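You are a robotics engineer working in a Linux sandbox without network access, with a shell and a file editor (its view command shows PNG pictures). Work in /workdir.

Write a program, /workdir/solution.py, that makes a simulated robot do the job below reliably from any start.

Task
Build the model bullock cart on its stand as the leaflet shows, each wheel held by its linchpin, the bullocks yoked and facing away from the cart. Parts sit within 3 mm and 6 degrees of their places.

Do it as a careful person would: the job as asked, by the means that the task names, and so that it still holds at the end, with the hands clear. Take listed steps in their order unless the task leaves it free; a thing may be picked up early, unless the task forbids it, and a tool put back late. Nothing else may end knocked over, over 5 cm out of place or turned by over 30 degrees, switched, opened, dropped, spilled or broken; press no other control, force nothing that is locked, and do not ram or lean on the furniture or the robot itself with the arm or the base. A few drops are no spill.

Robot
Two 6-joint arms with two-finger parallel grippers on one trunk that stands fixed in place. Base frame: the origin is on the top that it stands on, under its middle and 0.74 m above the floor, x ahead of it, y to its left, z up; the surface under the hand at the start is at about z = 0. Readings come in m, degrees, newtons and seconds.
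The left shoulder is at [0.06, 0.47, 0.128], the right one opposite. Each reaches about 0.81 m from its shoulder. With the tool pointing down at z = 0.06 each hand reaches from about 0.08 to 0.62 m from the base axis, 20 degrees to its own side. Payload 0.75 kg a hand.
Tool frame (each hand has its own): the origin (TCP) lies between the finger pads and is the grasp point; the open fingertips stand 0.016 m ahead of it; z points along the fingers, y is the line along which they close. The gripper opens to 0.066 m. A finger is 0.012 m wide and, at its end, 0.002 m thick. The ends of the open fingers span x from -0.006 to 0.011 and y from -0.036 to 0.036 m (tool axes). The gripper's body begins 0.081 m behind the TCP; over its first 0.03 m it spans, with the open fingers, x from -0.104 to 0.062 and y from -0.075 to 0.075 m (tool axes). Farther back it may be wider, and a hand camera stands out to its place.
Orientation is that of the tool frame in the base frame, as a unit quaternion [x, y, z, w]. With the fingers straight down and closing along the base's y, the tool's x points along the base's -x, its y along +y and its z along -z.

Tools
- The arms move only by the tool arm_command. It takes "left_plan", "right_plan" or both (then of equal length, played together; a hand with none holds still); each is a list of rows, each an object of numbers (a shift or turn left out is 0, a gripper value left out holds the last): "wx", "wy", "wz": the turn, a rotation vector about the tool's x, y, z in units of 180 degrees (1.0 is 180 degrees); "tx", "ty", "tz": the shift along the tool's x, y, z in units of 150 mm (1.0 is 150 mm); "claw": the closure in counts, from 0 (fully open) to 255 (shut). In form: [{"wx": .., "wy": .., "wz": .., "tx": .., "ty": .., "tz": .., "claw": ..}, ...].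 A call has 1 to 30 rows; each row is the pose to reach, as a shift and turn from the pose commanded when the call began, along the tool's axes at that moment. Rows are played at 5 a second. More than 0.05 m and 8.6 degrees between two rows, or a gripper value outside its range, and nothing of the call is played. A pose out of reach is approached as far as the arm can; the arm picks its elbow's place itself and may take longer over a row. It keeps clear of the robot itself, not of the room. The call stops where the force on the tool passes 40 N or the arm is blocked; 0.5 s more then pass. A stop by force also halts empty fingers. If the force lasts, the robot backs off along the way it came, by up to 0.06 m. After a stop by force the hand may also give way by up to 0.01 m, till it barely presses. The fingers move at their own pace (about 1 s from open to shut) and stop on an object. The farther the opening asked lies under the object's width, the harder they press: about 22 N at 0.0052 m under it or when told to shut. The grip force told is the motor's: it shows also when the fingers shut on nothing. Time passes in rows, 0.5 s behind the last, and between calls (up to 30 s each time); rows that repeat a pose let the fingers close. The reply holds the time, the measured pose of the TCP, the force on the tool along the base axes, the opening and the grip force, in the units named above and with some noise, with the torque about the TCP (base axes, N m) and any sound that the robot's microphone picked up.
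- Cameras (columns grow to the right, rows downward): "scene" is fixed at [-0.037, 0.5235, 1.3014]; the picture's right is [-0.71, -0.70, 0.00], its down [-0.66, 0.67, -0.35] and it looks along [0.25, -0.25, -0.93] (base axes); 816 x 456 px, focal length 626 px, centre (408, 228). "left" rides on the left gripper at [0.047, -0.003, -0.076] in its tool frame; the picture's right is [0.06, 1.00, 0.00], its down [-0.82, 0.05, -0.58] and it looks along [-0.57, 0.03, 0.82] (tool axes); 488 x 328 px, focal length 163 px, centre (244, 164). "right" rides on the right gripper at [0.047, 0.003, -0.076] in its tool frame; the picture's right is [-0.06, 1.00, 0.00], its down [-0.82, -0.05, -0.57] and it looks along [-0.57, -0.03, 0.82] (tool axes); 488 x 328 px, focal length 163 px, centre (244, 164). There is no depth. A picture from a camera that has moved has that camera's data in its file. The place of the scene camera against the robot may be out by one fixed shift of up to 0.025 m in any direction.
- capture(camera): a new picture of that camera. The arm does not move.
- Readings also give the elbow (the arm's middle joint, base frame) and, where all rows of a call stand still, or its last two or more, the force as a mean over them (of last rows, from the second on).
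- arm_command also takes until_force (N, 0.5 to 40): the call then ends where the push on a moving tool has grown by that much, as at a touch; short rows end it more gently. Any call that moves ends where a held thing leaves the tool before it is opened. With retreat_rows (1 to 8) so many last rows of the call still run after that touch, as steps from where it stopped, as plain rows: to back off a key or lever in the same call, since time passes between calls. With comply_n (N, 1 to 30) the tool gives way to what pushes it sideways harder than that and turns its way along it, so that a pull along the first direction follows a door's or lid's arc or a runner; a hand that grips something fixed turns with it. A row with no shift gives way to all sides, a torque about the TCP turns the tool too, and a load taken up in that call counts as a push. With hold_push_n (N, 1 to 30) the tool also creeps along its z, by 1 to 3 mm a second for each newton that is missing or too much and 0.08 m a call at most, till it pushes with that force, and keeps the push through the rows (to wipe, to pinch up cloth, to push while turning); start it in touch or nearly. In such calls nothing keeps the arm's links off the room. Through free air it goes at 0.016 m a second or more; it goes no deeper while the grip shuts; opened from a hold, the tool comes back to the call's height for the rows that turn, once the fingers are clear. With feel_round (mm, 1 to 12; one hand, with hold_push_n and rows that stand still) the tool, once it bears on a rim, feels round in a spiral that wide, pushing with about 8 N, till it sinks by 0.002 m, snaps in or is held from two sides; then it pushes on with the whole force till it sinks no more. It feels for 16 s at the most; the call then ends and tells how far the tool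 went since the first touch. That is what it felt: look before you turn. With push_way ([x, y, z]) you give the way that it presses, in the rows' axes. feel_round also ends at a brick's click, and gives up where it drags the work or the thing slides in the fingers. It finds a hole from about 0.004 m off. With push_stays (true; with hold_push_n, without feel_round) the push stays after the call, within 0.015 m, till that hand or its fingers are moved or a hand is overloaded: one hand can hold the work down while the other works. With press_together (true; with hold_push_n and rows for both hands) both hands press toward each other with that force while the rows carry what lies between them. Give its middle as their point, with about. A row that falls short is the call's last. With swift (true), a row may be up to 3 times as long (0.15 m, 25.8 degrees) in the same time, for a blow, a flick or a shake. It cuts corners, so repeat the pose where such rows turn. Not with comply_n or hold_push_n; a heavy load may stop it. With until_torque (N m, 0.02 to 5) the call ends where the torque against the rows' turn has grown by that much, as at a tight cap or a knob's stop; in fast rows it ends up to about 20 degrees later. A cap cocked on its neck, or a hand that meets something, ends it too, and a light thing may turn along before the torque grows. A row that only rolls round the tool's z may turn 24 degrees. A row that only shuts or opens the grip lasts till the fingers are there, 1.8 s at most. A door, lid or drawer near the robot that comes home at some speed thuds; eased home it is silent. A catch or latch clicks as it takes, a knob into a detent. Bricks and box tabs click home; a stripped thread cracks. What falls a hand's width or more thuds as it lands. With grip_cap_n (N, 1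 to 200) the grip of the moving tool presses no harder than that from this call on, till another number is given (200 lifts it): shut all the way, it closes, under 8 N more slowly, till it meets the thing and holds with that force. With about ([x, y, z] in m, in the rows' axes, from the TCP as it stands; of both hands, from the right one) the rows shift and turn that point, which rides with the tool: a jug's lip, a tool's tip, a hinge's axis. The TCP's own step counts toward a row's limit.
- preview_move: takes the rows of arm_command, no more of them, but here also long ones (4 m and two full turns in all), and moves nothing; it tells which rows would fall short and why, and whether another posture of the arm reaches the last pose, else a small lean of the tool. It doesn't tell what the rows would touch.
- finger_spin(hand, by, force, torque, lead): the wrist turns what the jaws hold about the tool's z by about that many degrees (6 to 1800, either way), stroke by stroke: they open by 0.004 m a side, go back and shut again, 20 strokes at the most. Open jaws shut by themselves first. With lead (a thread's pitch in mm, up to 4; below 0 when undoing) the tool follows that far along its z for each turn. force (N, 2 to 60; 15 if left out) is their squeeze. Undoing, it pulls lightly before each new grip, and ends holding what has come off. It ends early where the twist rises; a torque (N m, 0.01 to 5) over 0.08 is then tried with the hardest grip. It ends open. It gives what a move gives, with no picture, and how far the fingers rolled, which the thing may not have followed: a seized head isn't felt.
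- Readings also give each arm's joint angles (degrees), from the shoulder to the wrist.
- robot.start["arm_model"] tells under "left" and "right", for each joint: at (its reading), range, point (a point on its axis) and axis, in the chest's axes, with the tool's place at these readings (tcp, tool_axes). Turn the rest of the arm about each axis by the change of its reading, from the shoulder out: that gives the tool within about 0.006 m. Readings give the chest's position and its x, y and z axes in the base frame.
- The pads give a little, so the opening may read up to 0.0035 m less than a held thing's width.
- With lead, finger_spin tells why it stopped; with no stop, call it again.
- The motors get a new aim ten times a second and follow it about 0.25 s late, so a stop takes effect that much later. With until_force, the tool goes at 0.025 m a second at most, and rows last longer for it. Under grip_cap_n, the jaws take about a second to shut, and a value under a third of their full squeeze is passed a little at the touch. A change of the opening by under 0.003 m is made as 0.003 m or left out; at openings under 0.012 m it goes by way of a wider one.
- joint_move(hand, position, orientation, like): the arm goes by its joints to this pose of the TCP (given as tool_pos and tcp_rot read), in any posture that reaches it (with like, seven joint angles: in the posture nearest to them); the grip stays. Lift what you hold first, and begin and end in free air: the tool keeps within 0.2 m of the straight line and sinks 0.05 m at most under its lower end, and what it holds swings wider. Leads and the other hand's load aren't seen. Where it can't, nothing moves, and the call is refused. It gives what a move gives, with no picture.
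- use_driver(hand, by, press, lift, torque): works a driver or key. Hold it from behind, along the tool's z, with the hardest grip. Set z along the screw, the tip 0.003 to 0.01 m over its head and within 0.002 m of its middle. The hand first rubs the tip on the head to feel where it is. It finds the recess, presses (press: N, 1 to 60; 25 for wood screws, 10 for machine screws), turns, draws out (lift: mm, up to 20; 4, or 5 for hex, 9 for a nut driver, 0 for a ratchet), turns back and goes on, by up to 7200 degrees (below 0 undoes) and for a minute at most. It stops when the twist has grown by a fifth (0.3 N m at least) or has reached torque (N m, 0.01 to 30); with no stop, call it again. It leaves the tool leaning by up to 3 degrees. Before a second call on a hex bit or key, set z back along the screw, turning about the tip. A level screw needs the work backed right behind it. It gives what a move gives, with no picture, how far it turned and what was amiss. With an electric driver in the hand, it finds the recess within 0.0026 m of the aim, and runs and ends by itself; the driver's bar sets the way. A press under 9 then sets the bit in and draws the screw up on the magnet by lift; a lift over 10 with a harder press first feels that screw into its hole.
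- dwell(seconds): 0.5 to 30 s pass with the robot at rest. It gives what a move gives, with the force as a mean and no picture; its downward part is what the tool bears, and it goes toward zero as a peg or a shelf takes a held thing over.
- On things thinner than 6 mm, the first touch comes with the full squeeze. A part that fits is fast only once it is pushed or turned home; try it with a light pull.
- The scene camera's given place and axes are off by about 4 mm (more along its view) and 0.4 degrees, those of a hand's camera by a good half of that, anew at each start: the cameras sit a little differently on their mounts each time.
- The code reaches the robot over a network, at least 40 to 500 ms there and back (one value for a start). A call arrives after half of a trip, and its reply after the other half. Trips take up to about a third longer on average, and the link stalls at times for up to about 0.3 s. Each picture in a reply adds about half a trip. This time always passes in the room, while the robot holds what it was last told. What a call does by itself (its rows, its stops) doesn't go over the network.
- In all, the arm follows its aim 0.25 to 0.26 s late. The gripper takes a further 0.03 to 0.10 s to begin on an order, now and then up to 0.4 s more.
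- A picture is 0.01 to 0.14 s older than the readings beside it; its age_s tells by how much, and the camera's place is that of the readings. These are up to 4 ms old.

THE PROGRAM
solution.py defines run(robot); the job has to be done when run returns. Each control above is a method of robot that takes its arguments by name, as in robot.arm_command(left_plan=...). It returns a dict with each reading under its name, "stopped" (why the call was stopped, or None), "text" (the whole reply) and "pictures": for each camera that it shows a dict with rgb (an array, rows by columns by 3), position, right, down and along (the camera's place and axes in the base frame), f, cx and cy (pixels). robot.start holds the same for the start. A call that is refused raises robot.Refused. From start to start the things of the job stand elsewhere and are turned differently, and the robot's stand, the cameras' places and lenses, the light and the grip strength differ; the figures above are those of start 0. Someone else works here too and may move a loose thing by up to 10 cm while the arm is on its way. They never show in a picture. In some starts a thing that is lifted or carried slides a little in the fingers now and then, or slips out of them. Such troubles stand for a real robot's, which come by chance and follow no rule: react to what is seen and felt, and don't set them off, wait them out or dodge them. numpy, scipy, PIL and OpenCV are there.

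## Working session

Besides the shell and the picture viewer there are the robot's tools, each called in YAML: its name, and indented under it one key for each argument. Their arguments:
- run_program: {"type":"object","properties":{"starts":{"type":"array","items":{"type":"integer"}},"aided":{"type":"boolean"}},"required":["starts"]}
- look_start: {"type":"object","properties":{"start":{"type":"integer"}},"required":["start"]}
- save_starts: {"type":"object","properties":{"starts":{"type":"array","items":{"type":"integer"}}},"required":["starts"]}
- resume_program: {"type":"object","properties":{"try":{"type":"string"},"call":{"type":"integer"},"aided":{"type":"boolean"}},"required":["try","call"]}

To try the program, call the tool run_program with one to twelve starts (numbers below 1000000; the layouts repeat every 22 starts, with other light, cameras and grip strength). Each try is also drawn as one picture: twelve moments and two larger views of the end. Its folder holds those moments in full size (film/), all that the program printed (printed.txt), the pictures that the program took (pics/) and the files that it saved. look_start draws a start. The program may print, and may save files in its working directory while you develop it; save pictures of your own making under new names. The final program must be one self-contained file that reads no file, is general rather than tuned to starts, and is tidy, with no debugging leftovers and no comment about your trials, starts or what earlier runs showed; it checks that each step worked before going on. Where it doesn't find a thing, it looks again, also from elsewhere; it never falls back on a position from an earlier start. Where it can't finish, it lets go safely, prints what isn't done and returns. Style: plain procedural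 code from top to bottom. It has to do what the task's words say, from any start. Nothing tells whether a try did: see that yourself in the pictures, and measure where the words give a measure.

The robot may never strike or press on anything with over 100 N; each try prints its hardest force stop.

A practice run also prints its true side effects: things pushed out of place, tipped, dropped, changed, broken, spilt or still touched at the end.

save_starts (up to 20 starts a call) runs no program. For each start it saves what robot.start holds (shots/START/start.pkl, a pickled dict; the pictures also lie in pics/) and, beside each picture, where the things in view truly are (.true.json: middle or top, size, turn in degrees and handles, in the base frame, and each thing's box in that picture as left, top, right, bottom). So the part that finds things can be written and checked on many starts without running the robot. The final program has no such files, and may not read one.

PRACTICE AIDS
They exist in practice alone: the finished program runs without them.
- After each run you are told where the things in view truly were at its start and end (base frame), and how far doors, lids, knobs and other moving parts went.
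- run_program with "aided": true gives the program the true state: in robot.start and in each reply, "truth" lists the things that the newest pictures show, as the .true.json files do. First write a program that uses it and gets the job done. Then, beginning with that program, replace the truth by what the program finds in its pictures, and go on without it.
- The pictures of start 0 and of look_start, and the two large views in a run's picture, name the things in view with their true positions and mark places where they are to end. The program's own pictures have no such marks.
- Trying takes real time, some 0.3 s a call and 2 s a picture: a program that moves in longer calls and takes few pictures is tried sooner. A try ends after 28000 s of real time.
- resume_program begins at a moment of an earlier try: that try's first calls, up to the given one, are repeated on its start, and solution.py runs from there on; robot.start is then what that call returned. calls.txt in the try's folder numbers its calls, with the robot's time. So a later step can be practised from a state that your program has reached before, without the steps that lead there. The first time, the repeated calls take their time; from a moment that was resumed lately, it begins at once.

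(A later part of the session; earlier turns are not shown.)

```bash
cd /workdir; cat src/p8y_stuck.py; cat dev/stuck.py
```

```text
# ---------------------------------------------------------------- freeing a linchpin that is stuck in its board
# A pin that is driven into the wood beside the holes cannot be pulled: the board comes with it. It does
# give way along the board, so it is tipped over, and then its head is pressed down to lever the shaft out.

BOARD_TOP, COLLAR = 14 * MM, 12.7 * MM * Z
PIN_HOLES = np.array([(-80, 20), (-80, 80), (80, -20), (80, -80)]) * MM


def tilt_of(pin):
    return np.arccos(np.clip(place_of(pin)[2, 2], -1, 1))


def board_holding(part):
    """The board in whose wood a part is stuck, if it is."""
    for board in world.landmarks[1:]:
        tip = relative(board, part)[0][:3, 3]
        buried = (abs(tip) < (0.145, 0.13, BOARD_TOP - 1 * MM)).all() and tilt_of(part) < 75 * DEG
        in_hole = tilt_of(part) < 12 * DEG and norm(PIN_HOLES - tip[:2], axis=1).min() < 8 * MM
        if part.form is PIN and buried and not in_hole:
            return board
    return None


def foot_of(pin, board):
    """A frame on the board under a pin's collar, with x along the board as the pin leans or else ahead."""
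    top, pose = place_of(board) @ frame(BOARD_TOP * Z), place_of(pin)
    along = top[:3, 0] * np.sign(top[:3, 0] @ (pose[:3, 2] + 0.25 * X))
    return frame(np.r_[apply(pose, COLLAR)[:2], top[2, 3]], np.c_[along, np.cross(Z, along), Z])


def hover_at(pin, board, tools, gap):
    """Brings a hand, along its fingers, to the better of two poses in the frame of a pin's foot."""
    def tool(out):
        return foot_of(pin, board) @ tools[choice] @ frame(-out * MM * Z)

    scene, way = obstacles(pin), -(foot_of(pin, board) @ tools[0])[:3, 2] * 25 * MM
    costs = np.array([reach_costs(arm, scene, foot_of(pin, board) @ tools, gap, way) for arm in world.arms])
    if np.isinf(costs.min()):
        raise Setback("no room to work the %s loose" % pin.name)
    side, choice = np.unravel_index(costs.argmin(), costs.shape)
    arm = world.arms[side]
    park(arm.other)
    set_gap(arm, max(gap, 12 * MM))
    travel(arm, tool(36))
    settle(arm, line_between(arm, tool(36), tool(26)), FINGERTIPS, 0.6, 1.5 * MM, 3)
    if look(arm, pin) is False:
        raise Setback("the %s is not where it was" % pin.name)
    set_gap(arm, gap)
    settle(arm, line_between(arm, tool(20), tool(0)), FINGERTIPS, 0.8, 0.7 * MM, 4)
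    note("# hover", choice, costs[side], to_twist(inv(tool(0)) @ place_of(arm)) * U6)
    return arm


def bear_down(arm, way, force):
    """Moves the hand on along a way in short steps, until it pushes down with some force."""
    step = readings_for(arm, frame(unit(way) * MM) @ place_of(arm)) - arm.joints
    for _ in range(round(norm(way) / MM)):
        if arm.push > force or not play(arm, [arm.command + step] * 2):
            break
    probe("down")  # dev


def nip(arm, closing, lift):
    """Shuts the fingers for a moment, while the one at the front stays where it is, and lifts what they hold."""
    shift = readings_for(arm, frame(closing * (arm.gap - 12 * MM) / 2) @ place_of(arm)) - arm.joints
    rise = readings_for(arm, place_of(arm) @ frame(-lift * Z)) - arm.joints
    moves = [([shift] * 3, 6 * MM), (np.linspace(0, rise, 8), 6 * MM), ([-shift] * 3, arm.gap)]
    for steps, gap in moves if lift else moves[::2]:
        reply = world.robot.arm_command(**plan_for(arm, arm.command + steps, gap))
        note("# nip", reply["left_finger_gap"] / MM, reply["left_force"])
    take_readings(reply)
    renew_command(arm)


def draw_out(pin, board):
    """One finger holds the board down before the pin, while the other tips its head and then grips it."""
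    wide, lean = 26 * MM, turn(Y, 35 * DEG)
    between = frame(np.array([5.5, 0, 2.5]) * MM) @ lean @ frame(-wide / 2 * X)
    arm = hover_at(pin, board, between @ np.array([grip.tool for grip in grips((0, 0, 0), X, -Z, 0, [0], 0)]), wide)
    closing = (foot_of(pin, board) @ lean)[:3, 0]
    for _ in range(8):
        bear_down(arm, -12 * MM * Z, 17)
        risen = relative(board, pin)[0][2, 3] > BOARD_TOP - 5 * MM
        if risen or tilt_of(pin) < 8 * DEG:
            nip(arm, closing, 15 * MM * risen)
            disturb(pin, 2)
        else:
            world.robot.dwell(seconds=6)
        disturb(pin, 1.5)
        disturb(board, 1)
        seen = look(arm, pin)
        probe("hold", bool(seen), relative(board, pin)[0][:3, 3] / MM, tilt_of(pin) / DEG)  # dev
        if risen or not seen or tilt_of(pin) < 8 * DEG:
            break
    shift(arm, -35 * MM * place_of(arm)[:3, 2])
    probe("off")  # dev


def press_flat(pin, board):
    """Presses on the head of a leaning pin with the groove between the fingertips."""
    aside = (-1) ** pin.presses * 1.2
    tools = [grip.tool for grip in grips((15, aside, 22), Y, -Z, 0, [0], 0)]
    arm = hover_at(pin, board, np.array(tools), 3 * MM)
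    bear_down(arm, foot_of(pin, board)[:3, :3] @ (-5 * MM, 0, -14 * MM), 25)
    shift(arm, 35 * MM * Z)
    pin.presses += 1


def work_loose(pin, board):
    """Takes the next step in freeing a pin, and finds it again."""
    note("# stuck", relative(board, pin)[0][:3, 3] / MM, tilt_of(pin) / DEG)
    axes = frame(axes=foot_of(pin, board)[:3, :3])
    tipped = [axes @ turn(Y, tilt * DEG) for tilt in (15, 27, 39, 49, 57)]
    tipped = [frame((BOARD_TOP + 5.8 * MM - SUPPORT) * Z) @ pose @ frame(-PIN.middle) for pose in tipped]
    for part in world.parts:
        if part.form is PIN:
            part.rests = resting_poses(PIN, part.twins, part.kind.rests) + tipped
    try:
        (draw_out if tilt_of(pin) < 35 * DEG else press_flat)(pin, board)
    finally:
        disturb(board, 3)
        world.knocks = 0
    find(pin, [])
    probe("found", middle_of(pin) / MM, tilt_of(pin) / DEG)  # dev
from harness import *
S=Record()
def sunk():
    T=[t for t in world.robot.truth if 'linchpin' in t['name']]
    return min(T,key=lambda t:norm(np.array(t['centre'])-S.at),default=None)
def rep(tag):
    a=world.arms[0]; take_picture(a); r=world.robot.last; t=sunk(); b=[t for t in world.robot.truth if 'wheel board' in t['name']]
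    f=lambda t:f"{np.round(np.array(t['centre'])*1e3).astype(int)} t{t['tilt']} y{t['yaw']:.0f}"
    if t and norm(np.array(t['centre'])-S.at)<.045: S.at=np.array(t['centre'])
    else: t=None
    note(tag,"tip","gap %.1f"%(a.gap/MM),"F",np.round(r["left_force"]).astype(int),"pin",f(t) if t else None,"board",f(b[0]) if b else None)
    return t
def begin(robot):
    B=quick(robot)
    pins=[p for p in world.parts if p.form is PIN and p.known and place_of(p)[2,2]>.9]
    S.pin=max(pins,key=lambda p:middle_of(p)[1]); S.at=middle_of(S.pin); inspect(S.pin); checkpoint('begun'); return S.pin
def refresh():
    """put the pin and the board where they truly are, then look"""
    a=world.arms[0]; pin=S.pin
    if a.held: a.held=None
    rep('refresh'); t=sunk(); put(pin,frame(np.array(t['centre'])-.0185*Z),spread(1.5,.5))
    for t in world.robot.truth:
        if 'wheel board' in t['name']: put(world.landmarks[1],truth_pose(t),spread((1.5,1.5,.3),(.05,.05,.7)))
        if t['name'] in('cart wheel','white toy bullock'):
            b=min(world.parts,key=lambda b:norm(middle_of(b)-t['centre']))
            if b.known: put(b,truth_pose(t),spread(1.5,1.5))
    inspect(pin)
def hover(point,closing,toward,lean,depth,width=11.5,spare=10):
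    a=world.arms[0]; pin=S.pin; base=frame(place_of(pin)[:3,3])
    G=grips(point,closing,toward,width,[lean],depth,0,spare)
    g=min(G,key=lambda g:strain(a,base@g.tool)); return grip_like(g,tool=inv(place_of(pin))@base@g.tool)
def go(tools,**kw):
    a=world.arms[0]; path=[command_for(a,readings_for(a,t)) for t in tools]; return play(a,path+path[-1:],**kw)
def about(c,axis,deg): return frame(c)@turn(axis,deg*DEG)@frame(-c)
def leave():
    a=world.arms[0]; set_gap(a,.03); a.held=None; attach(S.pin,None); shift(a,Z*.04)
def axes_of_board(sign=1):
    bx=place_of(world.landmarks[1])[:3,0]; bx=bx*np.sign(bx[0])*sign; return bx,np.cross(Z,bx)
def foot(sign=1):
    bx,by=axes_of_board(sign); return frame(np.r_[middle_of(S.pin)[:2],.014],np.c_[bx,by,Z])
def best(tools,gap,way=Z*.028):
    a=world.arms[0]; c=reach_costs(a,obstacles(),np.array(tools),gap,way); note('costs',np.sort(c)[:4]); assert np.isfinite(c.min()); return tools[c.argmin()]
def reach(rel,gap,way=Z*.028):
    """bring the open hand to a pose given in the frame of the pin's foot"""
    a=world.arms[0]; pin=S.pin; T=lambda o:frame(way*o)@foot()@rel
    set_gap(a,gap); travel(a,T(1.3)); look(a,pin); settle(a,line_between(a,T(1.3),T(.8)),FINGERTIPS,.6,1.5*MM,3); look(a,pin)
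    for _ in range(3):
        line=line_between(a,T(.9),T(0))
        if off_line(a,line,FINGERTIPS,.8)<.9*MM: break
        settle(a,line,FINGERTIPS,.8,.7*MM,5); look(a,pin)
    note('at',to_twist(inv(T(0))@place_of(a))*U6,place_of(a)[:3,:3].T.ravel())
def choose(rels,gap,way=Z*.028):
    a=world.arms[0]; c=reach_costs(a,obstacles(),foot()@np.array(rels),gap,way); note('costs',np.sort(c)[:4]); return rels[c.argmin()]
def wait(s): r=world.robot.dwell(seconds=s); take_readings(r)
CP={1:131,8:131,14:133,17:134,21:142}; AT={1:(215,528),8:(310,524),14:(217,465),17:(206,532),21:(221,520)}
def again(robot,at=None):
    n=start_no(); reboot(robot,f'042_start{n}',CP[n]); S.at=np.r_[at or AT[n],20]*MM
    S.pin=min([p for p in world.parts if p.form is PIN],key=lambda p:norm(middle_of(p)-S.at))
    S.board=min(world.landmarks[1:],key=lambda b:norm(middle_of(b)-S.at)); world.landmarks[1:]=sorted(world.landmarks[1:],key=lambda b:b is not S.board)
    inspect(S.pin)
def press_offset(arm,q,point,force):
    tool,points,directions=linkage(arm.side,q); levers=(np.cross(apply(tool,point)-points,-Z)*directions).sum(1)
    return levers*(0,1.97,1.46,5.3,2.4,0)*DEG*force/15
FACES={'outer+':(np.c_[Y,X,-Z],(3.7,.8,15.7),26),'outer-':(np.c_[-Y,-X,-Z],(3.7,-.8,15.7),26),'near':(np.c_[-X,Y,-Z],(-1.4,0,15.7),20),'far':(np.c_[X,-Y,-Z],(8.9,0,15.7),11)}
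def lever(face,sign,d,force,start,end,step=4):
    a=world.arms[0]; pin=S.pin; R,pivot,flare=FACES[face]; pivot=np.array(pivot)*MM
    def T(lean,up=0): return F@frame(np.array([-d,0,up])*MM)@turn(Y,lean*DEG)@frame(np.zeros(3),R)@frame(-pivot)
    F=foot(sign); note('#strain',[strain(a,T(l)).round(1) for l in (start,(start+end)/2,end)],'clear',[(clearances(obstacles(pin),T(l,1),hand_balls(0)[30:]).min()/MM).round(1) for l in (start,end)],joints_at('left',T(end))/DEG)
    set_gap(a,.002); travel(a,T(start,35)); look(a,pin); F=foot(sign)
    settle(a,line_between(a,T(start,30),T(start,4)),FINGERTIPS,1,.7*MM,4); look(a,pin); F=foot(sign); rep('before')
    up=0; last=a.joints
    for k,lean in enumerate([start]*2+list(np.arange(start+step,end+.1,step))):
        q=readings_for(a,T(lean,up)); ways=np.sign(q-last)*(abs(q-last)>.002); last=q
        c=command_for(a,q,ways*(k>1))+press_offset(a,q,pivot,force)
        ok=play(a,[c,c]); at=apply(inv(F)@place_of(a),pivot)/MM; up=at[2]
        t=rep(f'{lean:.0f} piv {at.round(1)}')
        if t and t['tilt']>80: break
    shift(a,Z*.04); set_gap(a,.04); rep('off')
def true_state(sign):
    """tilt and centre from the truth, in the board's foot frame"""
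    t=rep('state')
    if not t: inspect(S.pin); t=rep('state')
    return t['tilt'],np.array(t['centre'])
def press(sign,tilt,c,gap=5,steps=8,over=2,h=32,lean=0):
    a=world.arms[0]; bx,by=axes_of_board(sign); F=frame(np.r_[c[:2],.014],np.c_[bx,by,Z])
    u=lambda t:np.array([np.sin(t*DEG),0,np.cos(t*DEG)]); n=lambda t:np.array([np.cos(t*DEG),0,-np.sin(t*DEG)])
    P=(-5.8*u(tilt)+2.75*n(tilt))*(1,0,0)
    rim=lambda t:P+21.4*u(t)-(2.75+np.sqrt(36-gap**2/4))*n(t)
    def T(t,up=0): return F@frame((rim(t)+Z*up)*MM)@turn(Y,lean*DEG)@frame(np.zeros(3),np.c_[-X,Y,-Z]*(sign,sign,1))@frame(-TIP*MM)
    put(S.pin,F@frame(P*MM)@turn(Y,tilt*DEG)@frame(np.array([-2.75,0,-12.7])*MM),spread(1,2))
    set_gap(a,gap*MM); travel(a,T(tilt,30)); look(a,S.pin)
    settle(a,line_between(a,T(tilt,25),T(tilt,4)),FINGERTIPS,1,.7*MM,4); rep('over')
    last=a.joints
    for t in np.linspace(tilt,90,steps+1):
        q=readings_for(a,T(t,-over)); ways=np.sign(q-last)*(abs(q-last)>.002); last=q
        c=command_for(a,q,ways)
        ok=play(a,[c,c]); at=apply(inv(T(t))@place_of(a),TIP*MM)/MM-TIP
        rep(f'{t:.0f} off {at.round(1)}')
        if not ok: break
    shift(a,Z*.04); set_gap(a,.04); rep('off')
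def later(robot,run,call,at):
    reboot(robot,run,call); S.at=np.r_[at,20]*MM
    S.pin=min([p for p in world.parts if p.form is PIN],key=lambda p:norm(middle_of(p)-S.at))
    S.board=min(world.landmarks[1:],key=lambda b:norm(middle_of(b)-S.at)); world.landmarks[1:]=sorted(world.landmarks[1:],key=lambda b:b is not S.board)
def tap(sign,tilt,c,down,forward,gap=4,across=False,step=2,lean=0,ahead=2):
    a=world.arms[0]; bx,by=axes_of_board(sign); F=frame(c,np.c_[bx,by,Z])
    u=lambda t:np.array([np.sin(t*DEG),0,np.cos(t*DEG)]); n=lambda t:np.array([np.cos(t*DEG),0,-np.sin(t*DEG)])
    rim=15.6*u(tilt)-np.sqrt(36-gap**2/4)*n(tilt)+X*ahead
    R=np.c_[Y,X,-Z] if across else np.c_[-X,Y,-Z]*(sign,sign,1)
    def T(d): return F@frame((rim-Z*d+X*forward*max(d,0))*MM)@turn(Y,lean*DEG)@frame(np.zeros(3),R)@frame(-TIP*MM)
    put(S.pin,F@turn(Y,tilt*DEG)@frame(np.array([0,0,-18.5])*MM),spread(1,2))
    set_gap(a,gap*MM)
    if norm(place_of(a)[:3,3]-T(-25)[:3,3])>.02 or place_of(a)[:3,0]@T(0)[:3,0]<.9: travel(a,T(-30))
    look(a,S.pin); settle(a,line_between(a,T(-28),T(-10)),FINGERTIPS,1,1*MM,3); rep('over')
    for d in np.arange(0,down+.1,step):
        q=readings_for(a,T(d)); c=command_for(a,q,np.sign(q-readings_for(a,T(d-1))))
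        ok=play(a,[c,c]); at=apply(inv(T(d))@place_of(a),TIP*MM)/MM-TIP
        rep(f'{d:.0f} off {at.round(1)}')
        if not ok: break
    wait(1); rep('waited')
    shift(a,Z*.035); set_gap(a,.03)
def resync():
    a=world.arms[0]; take_readings(world.robot.last)
    for a in world.arms: renew_command(a)
def hunt():
    a=world.arms[0]
    for p in [(.22,.52),(.18,.62),(.18,.36),(.38,.5),(.3,.68),(.2,.2)]:
        pictures_of(np.r_[p,.02],[a],.22); P=[t for t in world.robot.truth if 'linchpin' in t['name']]
        note('# hunt',p,[(np.round(np.array(t['centre'])*1e3).tolist(),t['tilt']) for t in P])
        if len(P)>1 or P and norm(np.array(P[0]['centre'])-S.at)<.03: break
def pinch(sign,tilt,c,h,depth,moves,cap=200,lean=0,gap=21):
    """moves: (forward, up, turn) about the pinch"""
    a=world.arms[0]; bx,by=axes_of_board(sign); F=frame(c,np.c_[bx,by,Z]); u=np.array([np.sin(tilt*DEG),0,np.cos(tilt*DEG)])
    R=np.c_[-X,Y,-Z]*(sign,sign,1)
    def T(x=0,z=0,t=0): return F@frame(((h-18.5)*u+(x,0,z))*MM)@turn(Y,(lean+t)*DEG)@frame(np.zeros(3),R)@frame((depth*Z-TIP)*MM)
    put(S.pin,F@turn(Y,tilt*DEG)@frame(np.array([0,0,-18.5])*MM),spread(1,3))
    set_gap(a,gap*MM); travel(a,T(0,30)); look(a,S.pin); rep('above')
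    c2=middle_of(S.pin); note('# est',c2/MM,np.arccos(place_of(S.pin)[2,2])/DEG); F[:3,3]=c2
    settle(a,line_between(a,T(0,25),T()),FINGERTIPS,1,.7*MM,4); rep('at')
    set_gap(a,0,**({} if cap==200 else dict(grip_cap_n=cap))); rep('shut'); last=readings_for(a,T())
    for m in moves:
        q=readings_for(a,T(*m)); c=command_for(a,q,np.sign(q-last)); last=q
        ok=play(a,[c,c]); at=apply(inv(T(*m))@place_of(a),TIP*MM)/MM-TIP
        t=rep(f'{m} off {at.round(1)}'.replace(', ',','))
        if a.gap<2*MM: break

def spot(sign,tilt=58,mm=8):
    """find the leaning pin near where it was"""
    pin=S.pin; disturb(S.board,2); bx,by=axes_of_board(sign)
    F=frame(np.r_[middle_of(pin)[:2],.0195],np.c_[bx,by,Z])
    put(pin,F@turn(Y,tilt*DEG)@frame(np.array([0,0,-18.5])*MM),spread((mm,mm/2,1),(4,12,4)))
    ok=[inspect(pin),inspect(pin)]; note('# spot',ok,middle_of(pin)/MM,tilt_of(pin),'board',middle_of(S.board)/MM); rep('spot')
def flatten(sign,stages,gap=4,h=30,lean=0,across=False):
    a=world.arms[0]; pin=S.pin; bx,by=axes_of_board(sign); R=np.c_[Y,X,-Z] if across else np.c_[-X,Y,-Z]*(sign,sign,1)
    def T(z,x=0): return frame(np.r_[apply(place_of(pin),Z*h*MM)[:2],apply(place_of(S.board),Z*.014)[2]],np.c_[bx,by,Z])@frame(np.array([x,0,z])*MM)@turn(Y,lean*DEG)@frame(np.zeros(3),R)@frame(-TIP*MM)
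    set_gap(a,12*MM); travel(a,T(48)); look(a,pin); settle(a,line_between(a,T(45),T(26)),FINGERTIPS,1,1*MM,3); look(a,pin)
    set_gap(a,gap*MM); settle(a,line_between(a,T(40),T(23)),FINGERTIPS,1,.7*MM,3); rep('over'); note('# pin',middle_of(pin)/MM,tilt_of(pin))
    q=readings_for(a,T(23)); ways=np.sign(readings_for(a,T(10))-q)
    for z,x,n in stages:
        c=command_for(a,readings_for(a,T(z,x)),ways); ok=play(a,list(np.linspace(a.command,c,n+1)[1:])+[c]); at=apply(inv(T(z,x))@place_of(a),TIP*MM)/MM-TIP; t=rep(f'{z} {at.round(1)}')
        if t and t['tilt']>80 or not ok: break
    shift(a,Z*.035); set_gap(a,.03); rep('up')
def trial(robot,run=None,call=None,at=None,rounds=6):
    n=start_no(); later(robot,run or f'042_start{n}',call or CP[n],at or AT[n]); pin=S.pin
    for k in range(rounds):
        try:
            confirm(pin); b=board_holding(pin)
            if not b: say('free after',k,middle_of(pin)/MM,tilt_of(pin)/DEG); break
            checkpoint('stuck'); work_loose(pin,b)
        except Setback as s: note('# SETB',s)
    checkpoint('end')
def hold(force,times,secs):
    pin=S.pin; board=board_holding(pin); wide,lean=27*MM,turn(Y,20*DEG); between=frame(np.array([12,0,2.5])*MM)@lean@frame(-wide/2*X)
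    arm,tool=hover_at(pin,board,between@np.array([g.tool for g in grips((0,0,0),X,-Z,0,[0],0)]),wide)
    PROBE[0]=False; bear_down(arm,tool,-14*MM*Z,force,1*MM); PROBE[0]=True
    for k in range(times): wait(secs); probe('hold')
def lean_hand(arm, axis, angles, pressing):
    here = place_of(arm); tip = apply(here, FINGERTIPS)[0]; last = arm.joints
    for angle in angles:
        q = readings_for(arm, frame(tip) @ turn(axis, angle * DEG) @ frame(-tip) @ here)
        c = command_for(arm, q, np.sign(q - last) * (abs(q - last) > .002)) + pressing; last = q
        ok = play(arm, [c, c]); probe('lean', angle, (apply(place_of(arm), FINGERTIPS)[0] - tip) / MM)
def pry(robot):
    n=start_no(); later(robot,f'042_start{n}',CP[n],AT[n]); pin=S.pin; confirm(pin); board=board_holding(pin)
    s=-1 if n==1 else 1
    start=frame(np.array([-16*s,0,2])*MM)@turn(Y,-8*s*DEG)
    arm=hover_at(pin,board,start@np.array([g.tool for g in grips((0,0,0),X,-Z,0,[0],0)]),0)
    axis=foot_of(pin,board)[:3,1]*s
    bear_down(arm,-14*MM*Z,13); pressing=arm.command-command_for(arm,arm.joints); note('# pressing',pressing/DEG)
    lean_hand(arm,axis,np.arange(4,29,4),pressing)
    lean_hand(arm,axis,-np.arange(7,29,7),pressing)
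    bear_down(arm,-10*MM*Z,18); checkpoint('leaned')
    for _ in range(8):
        wait(8); disturb(pin,1.5); seen=look(arm,pin)
        probe("hold", bool(seen), relative(board, pin)[0][:3, 3] / MM, tilt_of(pin) / DEG)
    checkpoint('held')
    lean_hand(arm,axis,np.arange(6,50,6),pressing)
    shift(arm,35*MM*Z); set_gap(arm,.03); probe('off'); checkpoint('end')
def spread_(robot,s=1,d=13,lean=14):
    n=start_no(); later(robot,f'042_start{n}',CP[n],AT[n]); pin=S.pin; confirm(pin); board=board_holding(pin)
    L=turn(Y,lean*s*DEG); start=frame(np.array([d*s,0,3])*MM)@L
    arm=hover_at(pin,board,start@np.array([g.tool for g in grips((0,0,0),X,-Z,0,[0],0)]),1*MM)
    closing=(foot_of(pin,board)@L)[:3,0]*s
    bear_down(arm,-18*MM*Z,28)
    for gap in (4,8,12,16,20):
        work_fingers(arm,gap*MM,closing)
        if arm.push<26: bear_down(arm,-18*MM*Z,28)
    work_fingers(arm,8*MM,closing)
    bear_down(arm,-10*MM*Z,18); checkpoint('leaned')
    for _ in range(6):
        wait(8); probe("hold")
    checkpoint('held')
    shift(arm,35*MM*Z); set_gap(arm,.03); probe('off'); checkpoint('end')
def wrench(robot,d=9,lean=25,wide=28*MM):
    n=start_no(); later(robot,f'042_start{n}',CP[n],AT[n]); pin=S.pin; confirm(pin); board=board_holding(pin)
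    L=turn(Y,lean*DEG); start=frame(np.array([d,0,2.5])*MM)@L@frame(-wide/2*X)
    arm=hover_at(pin,board,start@np.array([g.tool for g in grips((0,0,0),X,-Z,0,[0],0)]),wide)
    F=foot_of(pin,board); checkpoint('hover')
    set_gap(arm,18*MM); shift(arm,-3*MM*Z); probe('near')
    for k in range(3):
        play(arm,[arm.command]*3,0); probe('shut')
    checkpoint('shut')
    set_gap(arm,wide); probe('open'); bear_down(arm,-10*MM*Z,18)
    for _ in range(6):
        wait(8); disturb(pin,1.5); seen=look(arm,pin)
        probe("hold", bool(seen), relative(board, pin)[0][:3, 3] / MM, tilt_of(pin) / DEG)
    checkpoint('held')
    shift(arm,35*MM*Z); set_gap(arm,.03); probe('off'); checkpoint('end')
def squeeze(robot,d=5.5,lean=35,wide=26*MM,force=16):
    n=start_no(); later(robot,f'042_start{n}',CP[n],AT[n]); pin=S.pin; confirm(pin); board=board_holding(pin)
    L=turn(Y,lean*DEG); start=frame(np.array([d,0,2.5])*MM)@L@frame(-wide/2*X)
    arm=hover_at(pin,board,start@np.array([g.tool for g in grips((0,0,0),X,-Z,0,[0],0)]),wide)
    closing=(foot_of(pin,board)@L)[:3,0]
    bear_down(arm,-12*MM*Z,force); checkpoint('down')
    step=readings_for(arm,frame(closing*5*MM)@place_of(arm))-arm.joints
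    play(arm,[arm.command+step*k/6 for k in range(1,7)],0,grip_cap_n=7); probe('shut')
    for cap in (7,7,10,10,10,13,13,13,16,16,16):
        ok=play(arm,[arm.command]*15,0,grip_cap_n=cap); probe('cap',cap)
        if arm.gap<9*MM or not ok: break
    for k in range(3):
        if arm.gap<20*MM: set_gap(arm,wide); probe('open')
    bear_down(arm,-10*MM*Z,18)
    for _ in range(3):
        wait(7); probe("hold")
    checkpoint('held')
    shift(arm,-35*MM*place_of(arm)[:3,2]); probe('off'); checkpoint('end')
def hang(robot,cap=5,across=True,lean=0,h=11):
    n=start_no(); later(robot,f'042_start{n}',CP[n],AT[n]); pin=S.pin; confirm(pin); board=board_holding(pin)
    G=grips((0,0,h),Y,-Z,0,[-lean],0) if across else grips((0,0,h),turn(Y,lean*DEG)[:3,0],-turn(Y,lean*DEG)[:3,2],0,[0],0)
    arm=hover_at(pin,board,np.array([g.tool for g in G]),21*MM); checkpoint('at'); probe('at')
    set_gap(arm,0,10,grip_cap_n=cap); probe('shut'); wait(2); probe('dwell')
    for k in range(6):
        if arm.gap<6*MM: break
        follow(arm,arm.joints-np.outer((0,1,2,3),dip(arm,place_of(arm)))); probe('up',apply(place_of(arm),FINGERTIPS)[0]/MM)
        wait(10); probe('dwell')
    set_gap(arm,.021,grip_cap_n=200); shift(arm,35*MM*Z); probe('off'); checkpoint('end')
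def twist(robot,d=6.5,lean=18,wide=21*MM,sweep=27,tight=13):
    n=start_no(); later(robot,f'042_start{n}',CP[n],AT[n]); pin=S.pin; confirm(pin); board=board_holding(pin)
    L=turn(Y,lean*DEG); start=frame(np.array([d,0,2.5])*MM)@L@frame(-wide/2*X)
    arm=hover_at(pin,board,start@np.array([g.tool for g in grips((0,0,0),X,-Z,0,[0],0)]),wide); checkpoint('at'); probe('at')
    P=foot_of(pin,board)@frame(2.75*MM*X); here=place_of(arm)
    line=np.array([readings_for(arm,P@turn(Y,a*DEG)@inv(P)@here) for a in np.linspace(0,sweep,5)])
    C=list(command_for(arm,line,np.sign(line[-1]-line[0])))
    play(arm,C[:1]+C[:3],tight*MM); probe('half',to_twist(inv(here)@place_of(arm))*U6)
    play(arm,C[3:],tight*MM); probe('turned',to_twist(inv(here)@place_of(arm))*U6); probe('again')
    for k in range(3):
        if arm.gap<20*MM: set_gap(arm,24*MM); probe('open')
    wait(3); probe('waited'); checkpoint('turned')
    shift(arm,-35*MM*place_of(arm)[:3,2]); probe('off'); checkpoint('end')
def twist2(robot,d=6.5,lean=18,wide=21*MM,sweep=27,tight=12.3):
  n=start_no(); later(robot,f'042_start{n}',CP[n],AT[n]); pin=S.pin
  for rnd in range(3):
    confirm(pin); board=board_holding(pin)
    if tilt_of(pin)>14*DEG: break
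    L=turn(Y,lean*DEG); start=frame(np.array([d,0,2.5])*MM)@L@frame(-wide/2*X)
    arm=hover_at(pin,board,start@np.array([g.tool for g in grips((0,0,0),X,-Z,0,[0],0)]),wide); probe('at')
    P=foot_of(pin,board)@frame(2.75*MM*X); here=place_of(arm)
    T=[P@turn(Y,a*DEG)@inv(P)@here for a in np.linspace(0,sweep,5)]
    line=np.array([readings_for(arm,t) for t in T])
    C=list(command_for(arm,line,np.sign(line[-1]-line[0])))
    out=[command_for(arm,readings_for(arm,frame(3*MM*Z)@T[-1]@frame(-k*MM*Z))) for k in (0,8,20,30)]
    plan=plan_for(arm,C[:1]+C+C[-1:]*2+out,tight*MM)
    for row in plan['left_plan'][-4:]: row['claw']=int(255*(1-22/66))
    r=world.robot.arm_command(**plan); take_readings(r); arm.command=out[-1]
    if r['stopped']:
        world.robot.arm_command(left_plan=[dict(tz=-.05*k,claw=170) for k in (1,2,3,4)]); take_readings(world.robot.last); renew_command(arm)
    probe('turned')
    for k in range(4): wait(5); probe('waited')
    disturb(board,2); disturb(pin,3)
  checkpoint('end')
```

```bash
cd /workdir; cat src/p5_motion.py src/p6_looking.py
```

```text
# ---------------------------------------------------------------- room and reach

# The robot's trunk stops each waist at the side where it stands.
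LIMITS = {"left": np.array([[-75, -95, -58, -165, 14, -170], [150, 64, 84, 165, 121, 170]]) * DEG,
          "right": np.array([[-150, -95, -58, -165, 14, -170], [75, 64, 84, 165, 121, 170]]) * DEG}
LEEWAY = 1 * DEG
# The robot keeps the knuckles about this far from the axis of their arm's base.
KEEP_OUT, KNUCKLES = 122 * MM, np.array([(3, 35, -45), (3, -35, -45)]) * MM
ROOMY, CLUTTER = 25 * MM, 60 * MM


def strain(arm, tools, leeway=0.0):
    """A cost for each tool pose that grows near the arm's limits and is infinite beyond them."""
    q = joints_at(arm.side, tools) - arm.offsets
    spare = np.minimum(q - LIMITS[arm.side][0], LIMITS[arm.side][1] - q)
    cost = 0.6 * np.exp(-np.maximum(spare, 0) / (8 * DEG)).sum(-1) + 0.15 * q[..., 3] ** 2
    knuckles = KNUCKLES @ tools[..., :2, :3].swapaxes(-1, -2) + tools[..., None, :2, 3] - SHOULDER[arm.side][:2]
    cost += np.exp((KEEP_OUT - norm(knuckles, axis=-1).min(-1)) / (8 * MM))
    return np.where((spare < -leeway).any(-1), np.inf, cost)


def moved(pose, cover):
    return np.c_[apply(pose, cover[:, :3]), cover[:, 3]]


def link_balls(side, q):
    """Balls along the upper arm and the forearm."""
    points = linkage(side, q)[1]
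    middles = np.vstack([np.linspace(points[1], points[2], 9)[3:], np.linspace(points[2], points[4], 9)])
    return np.c_[middles, np.full(len(middles), 38 * MM)]


def load_balls(arm, gap=None):
    """Balls that cover the hand and what it holds, in the tool's frame."""
    hand = hand_balls(arm.gap if gap is None else gap)
    return np.vstack([hand, moved(arm.held.pose, arm.held.cover)]) if arm.held else hand


def obstacles(but=None, arm=None):
    """The things that no hand holds, the arms' bases and an arm with its next poses, as points and as slabs."""
    covers = [moved(place_of(body), body.cover) for body in world.things
              if body.known and body is not but and body.parent not in world.arms and body.form is not BOARD]
    covers += [moved(frame(shoulder * (1, 1, 0)), BASE_BALLS) for shoulder in SHOULDER.values()]
    points = [cover[:, :3] for cover in covers]
    if arm:
        links = link_balls(arm.side, arm.joints + arm.offsets)
        shell = surface_points(egg((0, 0, 0), (38, 38, 38)), 15) * MM
        points.append((links[:, None, :3] + shell).reshape(-1, 3))
        points += [apply(tool, load_balls(arm)[:, :3]) for tool in [place_of(arm)] + arm.bound_for]
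    return Record(tree=cKDTree(np.vstack(points), balanced_tree=False, compact_nodes=False), floor=0,
                  slabs=[(inv(place_of(mark)), mark.form.solids[0]) for mark in world.landmarks if mark.known])


def clearances(scene, poses, cover, floor=0.0, clutter=-1.0):
    """How far, up to ROOMY, some balls are at each pose from the obstacles, a floor and clutter beside the boards."""
    points = cover[:, :3] @ poses[..., :3, :3].swapaxes(-1, -2) + poses[..., None, :3, 3]
    apart = scene.tree.query(points, distance_upper_bound=ROOMY + cover[:, 3].max())[0]
    for inward, slab in scene.slabs:
        apart = np.minimum(apart, (apply(inward, points) @ slab.normals.T - slab.offsets).max(-1))
    beside = (points[..., 1] < world.span[0]) | (points[..., 1] > world.span[1])
    height = points[..., 2] - np.maximum(np.where(beside, clutter, -1), floor + scene.floor)
    return np.minimum(np.minimum(apart, height) - cover[:, 3], ROOMY)


def room(scene, poses, cover, floor=0.0):
    """The least clearance at each pose for a move that need not go near anything."""
    return clearances(scene, poses, cover, max(floor, world.floor), CLUTTER).min(-1)


# ---------------------------------------------------------------- moving an arm
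# A soft joint droops under its load and trails its command by some slack. It stops at the same
# place again only if it arrives the same way, so fine moves end with a run-up of the joints.

RUN_UP = np.array([1.0, 2.0, 1.6, 1.8, 1.8, 1.8]) * DEG
MOST_LAG = 0.9 * DEG
SHOULDER_ONLY = np.eye(6)[1]
FULL_GAP = 66 * MM


class Trouble(Exception):
    """Anything that goes wrong."""


class Setback(Trouble):
    """A step that did not work out and may be tried again."""


class Loss(Trouble):
    """A part has fallen out of the fingers."""


class Defeat(Trouble):
    """Something that keeps the job from being finished."""


def softness(arm, q):
    """Each joint's droop and slack in this posture, from the levers of the hand and the elbow."""
    tool, points, directions = linkage(arm.side, q)
    levers = (np.cross(apply(tool, -0.12 * Z) - points, -Z) * directions).sum(1)
    elbow = np.cross(points[2] - points[1], -Z) @ directions[1]
    droop = levers * (0, 1.97, 1.46, 5.3, 2.4, 0) + 1.04 * elbow * SHOULDER_ONLY
    slack = abs(levers) * (0, 1.72, 0.2, 1.2, 0.4, 0) + (0.125, 0.01, 0.34, 0.134, 0.19, 0.18)
    return droop * DEG, slack * DEG


def take_readings(reply):
    for arm in world.arms:
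        axes = Rotation.from_quat(reply[arm.side + "_tcp_rot"]).as_matrix()
        joints = joints_at(arm.side, frame(reply[arm.side + "_tool_pos"], axes))
        if abs(joints - arm.joints).max() > 0:
            set_joints(arm, joints)
        arm.gap, arm.push = max(reply[arm.side + "_finger_gap"], 0), reply[arm.side + "_force"][2]
        arm.form = hand_shape(arm.gap)


def plan_for(arm, path, gap):
    """The argument that takes an arm through some commanded joint angles."""
    back = inv(tool_at(arm.side, arm.command))
    claw = {} if gap is None else {"claw": int(np.clip(round(255 * (1 - gap / FULL_GAP)), 0, 255))}
    twists = [to_twist(back @ tool_at(arm.side, q)) / np.repeat([0.15, np.pi], 3) for q in path]
    return {arm.side + "_plan": [dict(zip(("tx", "ty", "tz", "wx", "wy", "wz"), t.tolist()), **claw) for t in twists]}


def play(arm, corners, gap=None, **options):
    """Commands a row, or more for a long step, for each set of joint angles. Tells whether all were played."""
    path = [q for a, b in zip([arm.command, *corners], corners) for q in steps_between(arm, a, b, 0.04, 7.7 * DEG)]
    for first in range(0, len(path), 30):
        piece = path[first:first + 30]
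        try:
            reply = world.robot.arm_command(**plan_for(arm, piece, gap), **options)
        except world.robot.Refused:
            return False
        take_readings(reply)
        arm.command = piece[-1]
        if reply["stopped"] or "out of reach" in reply["text"]:
            renew_command(arm)
            heed_stop(arm, reply["stopped"] or "")
            return False
    return True


def lose(arm):
    part, arm.held = arm.held, None
    attach(part, None)
    part.known = False


def heed_stop(arm, reason):
    world.knocks += "passed its limit" in reason
    if world.knocks > 5:
        raise Defeat("the arms keep meeting something unseen")
    if arm.held and "left the tool" in reason:
        lose(arm)
        raise Loss("the part has slipped out of the %s hand" % arm.side)


def renew_command(arm):
    """Commands the arm anew, in absolute terms, to about where it is."""
    arm.command = command_for(arm, arm.joints)
    tool = tool_at(arm.side, arm.command)
    with suppress(world.robot.Refused):
        take_readings(world.robot.joint_move(hand=arm.side, position=tool[:3, 3].tolist(),
                                             orientation=Rotation.from_matrix(tool[:3, :3]).as_quat().tolist()))


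def readings_for(arm, tool):
    """The joint readings at which the tool truly has this pose."""
    return joints_at(arm.side, tool @ inv(arm.pose)) - arm.offsets


def command_for(arm, readings, ways=0):
    """The command at which the joints stop at these readings when they arrive in these directions."""
    droop, slack = softness(arm, np.reshape(readings, (-1, 6))[-1])
    return np.asarray(readings) - droop - arm.lag.mean(0) + ways * (slack + (arm.lag[1] - arm.lag[0]) / 2)


def arrival_ways(arm, line):
    """The direction in which each joint is to arrive at the end of a line of readings."""
    usual = np.r_[-np.sign(SHOULDER[arm.side][1]), np.ones(5)]
    return np.where(np.ptp(line, axis=0) == 0, usual, np.sign(line[-1] - line[-2]))


def allowed(arm, lines):
    """Asks the robot whether it would let the hand, as wide open as it is now, run up along some lines."""
    path = list(np.linspace(arm.command, lines[0][0], 6)[1:])
    for line in lines:
        path += list(command_for(arm, [line[0] - arrival_ways(arm, line) * RUN_UP, line[-1]]))
    return "robot's body" not in world.robot.preview_move(**plan_for(arm, path, None))["text"]


def set_gap(arm, gap, rows=4, **options):
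    """Works the fingers, with the arm no longer pushing in any direction."""
    play(arm, [command_for(arm, arm.joints)] * rows, gap, **options)


def tools_along(arm, path):
    return np.array([tool_at(arm.side, q + arm.offsets) for q in path])


def steps_between(arm, start, end, length, angle):
    """Joint angles from start (left out) to end, in tool steps of about this length and angle at most."""
    tools = tools_along(arm, np.linspace(start, end, 9))
    steps = np.array([to_twist(inv(a) @ b) for a, b in zip(tools, tools[1:])])
    count = 8 * max(norm(steps[:, :3], axis=1).max() / length, norm(steps[:, 3:], axis=1).max() / angle)
    return list(np.linspace(start, end, int(count) + 2)[1:])


def route_is_clear(arm, scene, corners):
    """Whether a path keeps clear; near its ends it may be as tight as they are."""
    if np.isinf(strain(arm, tools_along(arm, corners[1:]), LEEWAY)).any():
        return False
    path = corners[:1] + [q for a, b in zip(corners, corners[1:]) for q in steps_between(arm, a, b, 0.015, 5 * DEG)]
    tools, cover = tools_along(arm, path), load_balls(arm)
    from_ends = norm(tools[:, None, :3, 3] - tools[[0, -1], :3, 3], axis=2)
    for floors in ((), (world.floor, CLUTTER)):
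        clear = clearances(scene, tools, cover, *floors).min(-1)
        if (clear < np.minimum((clear[[0, -1]] - 3 * MM + 0.15 * from_ends).min(1), 18 * MM)).any():
            return False
    return room(scene, frame(), np.vstack([link_balls(arm.side, q + arm.offsets) for q in path[1::3]])) > 0


def travel(arm, tool):
    """Goes to a pose round the obstacles, to within the joints' slack."""
    scene, chance = obstacles(arm=arm.other), world.chance
    here, goal = place_of(arm), readings_for(arm, tool)
    for attempt in range(60):
        corners = [arm.joints]
        for end in (here, tool)[:2 * (attempt > 0)]:
            aside = chance.normal(size=3) * 0.03 * (attempt > 8) - end[:3, 2] * 0.04 * (attempt % 2 == 0)
            corners.append(readings_for(arm, frame(aside + Z * 0.018 * (attempt % 9 + 1)) @ end))
        if attempt > 20:
            corners.insert(2, readings_for(arm, arm.home) + chance.normal(size=6) * 0.15)
        corners = corners[:1] + [np.clip(corner, *LIMITS[arm.side]) for corner in corners[1:]] + [goal]
        if route_is_clear(arm, scene, corners):
            break
    else:
        raise Setback("no clear way for the %s arm" % arm.side)
    arm.lag, arm.run_ups = arm.lag * np.exp(-abs(goal - arm.joints).max() / (25 * DEG)), 0
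    path = [arm.command]
    for corner in corners[1:]:
        path += steps_between(arm, path[-1], command_for(arm, corner), 0.03 if arm.held else 0.04, 7.5 * DEG)
        path.append(path[-1])
    if not play(arm, path[1:]):
        raise Setback("the %s arm was stopped on its way" % arm.side)


def park(arm):
    if norm(place_of(arm)[:3, 3] - arm.home[:3, 3]) > 0.03:
        travel(arm, arm.home)
        renew_command(arm)


def travel_to_any(arm, tools):
    for tool in tools:
        with suppress(Setback):
            travel(arm, tool)
            return True
    return False


def line_between(arm, start, end, step=5 * MM):
    """Joint readings along a straight line of tool poses. Joints that would hardly turn are kept still."""
    twist = to_twist(inv(start) @ end)
    parts = np.linspace(0, 1, int(max(norm(twist[:3]) / step, norm(twist[3:]) / (3 * DEG))) + 2)
    line = np.array([readings_for(arm, start @ from_twist(twist * part)) for part in parts])
    return np.where(np.ptp(line, axis=0) < 0.12 * DEG, line[-1], line)


def follow(arm, line):
    """Moves along a line of readings, taking up the slack of each joint just before it is to turn."""
    ways = np.sign(np.diff(line, axis=0))
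    commands = list(command_for(arm, line, np.vstack([ways, ways[-1]])))
    return play(arm, commands + commands[-1:])


def shift(arm, way):
    """Moves the hand straight by a short way in the base frame."""
    here = place_of(arm)
    return follow(arm, line_between(arm, here, frame(way) @ here))


def dip(arm, tool):
    """The turn of the shoulder alone that lowers the tool by a millimetre."""
    return SHOULDER_ONLY * MM / norm((tool[:3, 3] - SHOULDER[arm.side])[:2])


def off_line(arm, line, points, along, joints=None):
    """How far some points of the hand are from the end of a line, with a weight for the way along it."""
    joints = arm.joints if joints is None else joints
    here, before, end = (apply(tool_at(arm.side, q), points) for q in (joints, line[-2], line[-1]))
    way = unit(end - before)
    return norm(here - end - (1 - along) * way * ((here - end) * way).sum(1, keepdims=True), axis=1).max()


def settle(arm, line, points, along, tolerance, rounds=8):
    """Runs up along a line of readings, and again, until some points of the hand end within the tolerance."""
    still, slack, ways = np.ptp(line, axis=0) == 0, softness(arm, line[-1])[1], arrival_ways(arm, line)
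    for attempt in range(rounds):
        shares = [off_line(arm, line, points, along, line[-1] + error) for error in np.diag(arm.joints - line[-1])]
        again = ~still | (np.array(shares) > 0.4 * tolerance)
        aims = command_for(arm, line, ways)
        aims[2:] -= 0.7 * slack * still
        path = steps_between(arm, arm.command, aims[0] - ways * 2 * slack, 0.015, 6 * DEG)
        path += [aims[0] - ways * RUN_UP * part for part in (1, 1, 0.5)] + list(aims) + [aims[-1]]
        if not play(arm, np.where(again, path, arm.command)):
            raise Setback("the %s arm was stopped near its goal" % arm.side)
        error = np.clip(arm.joints - line[-1], -1.5 * DEG, 1.5 * DEG) * again
        change = error / min(1 + 0.5 * arm.run_ups, 4) * np.where([ways > 0, ways < 0], 1, 0.7)
        arm.lag, arm.run_ups = np.clip(arm.lag + change, -MOST_LAG, MOST_LAG), arm.run_ups + 1
        note("settle", attempt, off_line(arm, line, points, along) / MM, (arm.joints - line[-1]) / DEG, ways * again)
        if off_line(arm, line, points, along) < tolerance * (1 + 0.08 * attempt):
            break
        if attempt > 1 and off_line(arm, line, points, along) > 3.5 * MM:
            raise Setback("something is in the way of the %s hand" % arm.side)


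# ---------------------------------------------------------------- looking

MOUNTS = {"left": from_twist([0.04705, -0.0027, -0.0752, -0.48996, -0.46076, 1.45931]),
          "right": from_twist([0.04705, 0.0028, -0.0766, -0.46829, -0.49793, 1.57509])}
MOUNT_DOUBT, READING_DOUBT = spread(2, 0.3), np.diag((np.array([1.5, 1, 1, 4, 1.2, 1.5]) * DEG) ** 2)
CLEAR_RAY = unit(np.array([-0.2, 0, 1]))


def upright(x, y, z, heading=0):
    """A tool pose with the fingers down."""
    return frame((x, y, z)) @ turn(Z, heading * DEG) @ turn(Y, np.pi)


def set_up(robot):
    world.robot, world.chance, world.doubt = robot, np.random.default_rng(1), np.zeros((0, 0))
    world.bodies, world.things, world.arms = [], [], []
    world.floor, world.span, world.knocks, world.uneven = 0, (-1, 1), 0, cKDTree([(0, 0)])
    for side, s in zip(SHOULDER, SIDES):
        arm = new_body(side, None, frame(), WOBBLE)
        arm.side, arm.held, arm.bound_for, arm.home = side, None, [], upright(0.27, 0.42 * s, 0.2)
        arm.joints, arm.offsets, arm.lag, arm.run_ups = np.zeros(6), np.zeros(6), np.zeros((2, 6)), 0
        arm.offset_slot = new_states(READING_DOUBT)
        arm.camera = new_body(side + " camera", None, MOUNTS[side], MOUNT_DOUBT, arm)
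        world.arms.append(arm)
    take_readings(robot.start)
    for arm, other in zip(world.arms, world.arms[::-1]):
        arm.other = other
        renew_command(arm)
        arm.lens = as_picture(arm, robot.start["pictures"][arm.side])


def new_thing(name, form, twins=(frame(),), rests=[(0, 0, 0)]):
    body = new_body(name, form, frame(), spread(1, 1))
    body.known, body.cover, body.twins = False, skin(form), np.array(twins)
    body.rests = resting_poses(form, body.twins, rests)
    world.things.append(body)
    return body


def put(body, pose, doubt, parent=None):
    """Forgets where a thing was and takes it to be at this pose, with a doubt given in the base's axes."""
    world.doubt[body.slot], world.doubt[:, body.slot] = 0, 0
    body.pose, body.parent, body.known = pose, parent, True
    loosen(body, own_doubt(body, doubt, frame(middle_of(body))))


def postures():
    return [(arm.joints, arm.form) for arm in world.arms]


def as_picture(arm, shot):
    return Record(arm=arm, postures=postures(), rgb=np.ascontiguousarray(shot["rgb"], np.uint8), f=shot["f"],
                  centre=np.array([shot["cx"], shot["cy"]]) - 0.5)


def take_picture(arm):
    return as_picture(arm, world.robot.capture(camera=arm.side)["pictures"][arm.side])


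def own_hand(arm):
    """The hand as it blocks the view of its own camera."""
    return arm.form, inv(arm.camera.pose)


def middle_of(body):
    return apply(place_of(body), body.form.middle)


def share_in_view(picture, body):
    """The share of a body that is in the picture and not behind the fingers."""
    points = apply(relative(picture.arm.camera, body)[0], body.cover[::7, :3])
    return (in_frame(picture, pixels(picture, points)) & ~hidden(*own_hand(picture.arm), points)).mean()


SLID, JOGGED, SLIPPED = spread((2.5, 2.5, 0), (0, 0, 1.2)), spread(1.5, 3), spread((1.3, 0.4, 1.3), (1.3, 4, 1.3))
ROCKING = adjoint(frame(7.7 * MM * Z)) @ np.r_[0, 0, 0, 5 * DEG * Y]


def likely_shift(body):
    """The doubt of a body that was disturbed. A held one mostly slides down between the pads."""
    if body.form is PIN and body.parent is world.stand:
        return spread((0.15, 0.15, 0.8), 0.4) + np.outer(ROCKING, ROCKING)
    if body.parent in world.arms:
        tool = place_of(body.parent)
        down = np.r_[tool[2, :3] * (1, 0, 1) * 2 * MM, 0, 0, 0]
        return own_doubt(body, SLIPPED + np.outer(down, down), tool @ frame((TIP - 5 * Z) * MM))
    return own_doubt(body, SLID if body in world.landmarks else JOGGED, frame(middle_of(body)))


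def disturb(body, size):
    loosen(body, likely_shift(body) * size**2)


def is_sound(fit):
    return bool(fit.count >= 15 and fit.surprise < 45 and fit.support > max(0.5, 0.48 - 0.55 * fit.evidence))


def outdoes(fit, other):
    """Whether a fit from farther afield is so much better that the body must have moved."""
    margin = 0.025 + 0.4 / len(fit.edges.uv) ** 0.5
    return fit.score > other.score + margin and (fit.support > other.support + 0.03 or not is_sound(other))


def see(picture, body, enough=0.93):
    """Fits a body, farther afield till enough of its outline is borne out, and takes that in. None: not in view."""
    best, extra = None, 0
    for wider in (0, 1, 3.5):
        fit = fit_body(picture, body, likely_shift(body) * wider**2)
        if fit and (not best or outdoes(fit, best)):
            best, extra = fit, likely_shift(body) * wider**2
        if not best or is_sound(best) * (1 if best.merit > 0.72 else best.support) >= enough:
            break
    good = best and is_sound(best)
    log_fit(picture, body, best, good, extra)
    if good:
        loosen(body, extra)
        take_fit(picture, body, best)
        body.misses = 0
    elif best and best.edges.weight.sum() > 40:
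        body.misses += 1
    return good


def placed_picture(arm, body):
    """A new picture for a body, with the camera placed by the landmarks and by the hand that holds the body."""
    picture = take_picture(arm)
    for mark in world.landmarks + [world.bed] * world.bed.done:
        if mark.known and mark is not body:
            see(picture, mark, 0.6 if mark.form is BOARD else 0.85)
    if body is arm.other.held:
        see(picture, arm.other, 0)
    return picture


def look(arm, body, enough=0.93):
    return see(placed_picture(arm, body), body, enough)


def views_of(arm, point, distances, steepest, flattest):
    """Tool poses, the easiest first, from which the camera looks past the fingers at a point."""
    chance, count = world.chance, 2500
    angles = np.c_[chance.uniform(0, 360, count), 180 - chance.uniform(steepest, flattest, count),
                   chance.uniform(0, 360, count)]
    tools = np.tile(frame(), (count, 1, 1))
    tools[:, :3, :3] = Rotation.from_euler("ZYZ", angles, degrees=True).as_matrix()
    seen_at = arm.camera.pose[:3, 3] + CLEAR_RAY * chance.uniform(*distances, (count, 1))
    tools[:, :3, 3] = point - (tools[:, :3, :3] @ seen_at[..., None])[..., 0]
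    costs = strain(arm, tools) + 0.25 * abs(joints_at(arm.side, tools) - arm.joints).max(1)
    costs[norm((tools[:, :3, 3] - SHOULDER[arm.side])[:, :2], axis=1) < 0.17] = np.inf
    order = np.argsort(costs)[:min(200, np.isfinite(costs).sum())]
    scene = obstacles(arm=arm.other if arm.other.held else None)
    order = order[room(scene, tools[order], load_balls(arm), 0.02) > 16 * MM]
    return tools[order], costs[order]


def view_gain(arm, tool, body, ahead):
    """How much a picture from this pose would tell of a body, once that and its holder have moved ahead."""
    view = inv(tool @ arm.camera.pose)
    others = [other for other in world.things if other.known and other is not body]
    blockers = [own_hand(arm)] + [(other.form, view @ place_of(other)) for other in others]
    if arm.other.held:
        blockers.append((arm.other.form, view @ ahead @ place_of(arm.other)))
    edges = outline(arm.lens, body.form, view @ ahead @ place_of(body), blockers)
    weight = edges.weight.copy()
    for other in set(others) & set(world.parts) - {getattr(body, "base", None)}:
        weight[hidden(other.form, view @ place_of(other), edges.points * 3)] *= 0.15
    doubt = world.doubt[body.slot, body.slot] + 0.03 * likely_shift(body)
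    return np.linalg.slogdet(np.eye(6) + 5 * doubt @ (edges.slope.T * weight) @ edges.slope)[1]


def good_views(arm, body, distances, ahead=frame()):
    """The tool poses from which an empty hand's camera would learn most about a body."""
    tools, costs = (column[:45] for column in views_of(arm, apply(ahead, middle_of(body)), distances, 10, 100))
    gains = np.array([view_gain(arm, tool, body, ahead) for tool in tools])
    useful = np.flatnonzero(gains > 2)
    note("views", arm.side, body.name, len(useful), len(tools), float(gains.max(initial=0)), distances)
    return tools[useful[np.argsort(1.5 * costs[useful] - gains[useful])[:3]]]


def free_arms(point):
    """The arms that hold nothing, the nearest to a point first."""
    return sorted((arm for arm in world.arms if not arm.held), key=lambda arm: norm(point - SHOULDER[arm.side]))


def view_of(body):
    """A picture of a body from a good place, if a free hand can get to one."""
    near = 0.1 + 0.5 * body.form.radius
    for distances, arm in itertools.product(((near, near + 0.06), (0.2, 0.3)), free_arms(middle_of(body))):
        tools = good_views(arm, body, distances)
        if len(tools) and not arm.other.held:
            park(arm.other)
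        if travel_to_any(arm, tools):
            return placed_picture(arm, body)
    return None


def inspect(body):
    """Looks at a body from a good place. Tells whether it was seen."""
    picture = view_of(body)
    return picture and see(picture, body)


def vagueness(body, base, points):
    """The largest standard deviation of some points of a body against a base."""
    slopes = [adjoint(frame(-point))[:3] @ relative(base, body)[1] for point in points]
    return max(np.linalg.eigvalsh(slope @ world.doubt @ slope.T)[-1] for slope in slopes) ** 0.5
```

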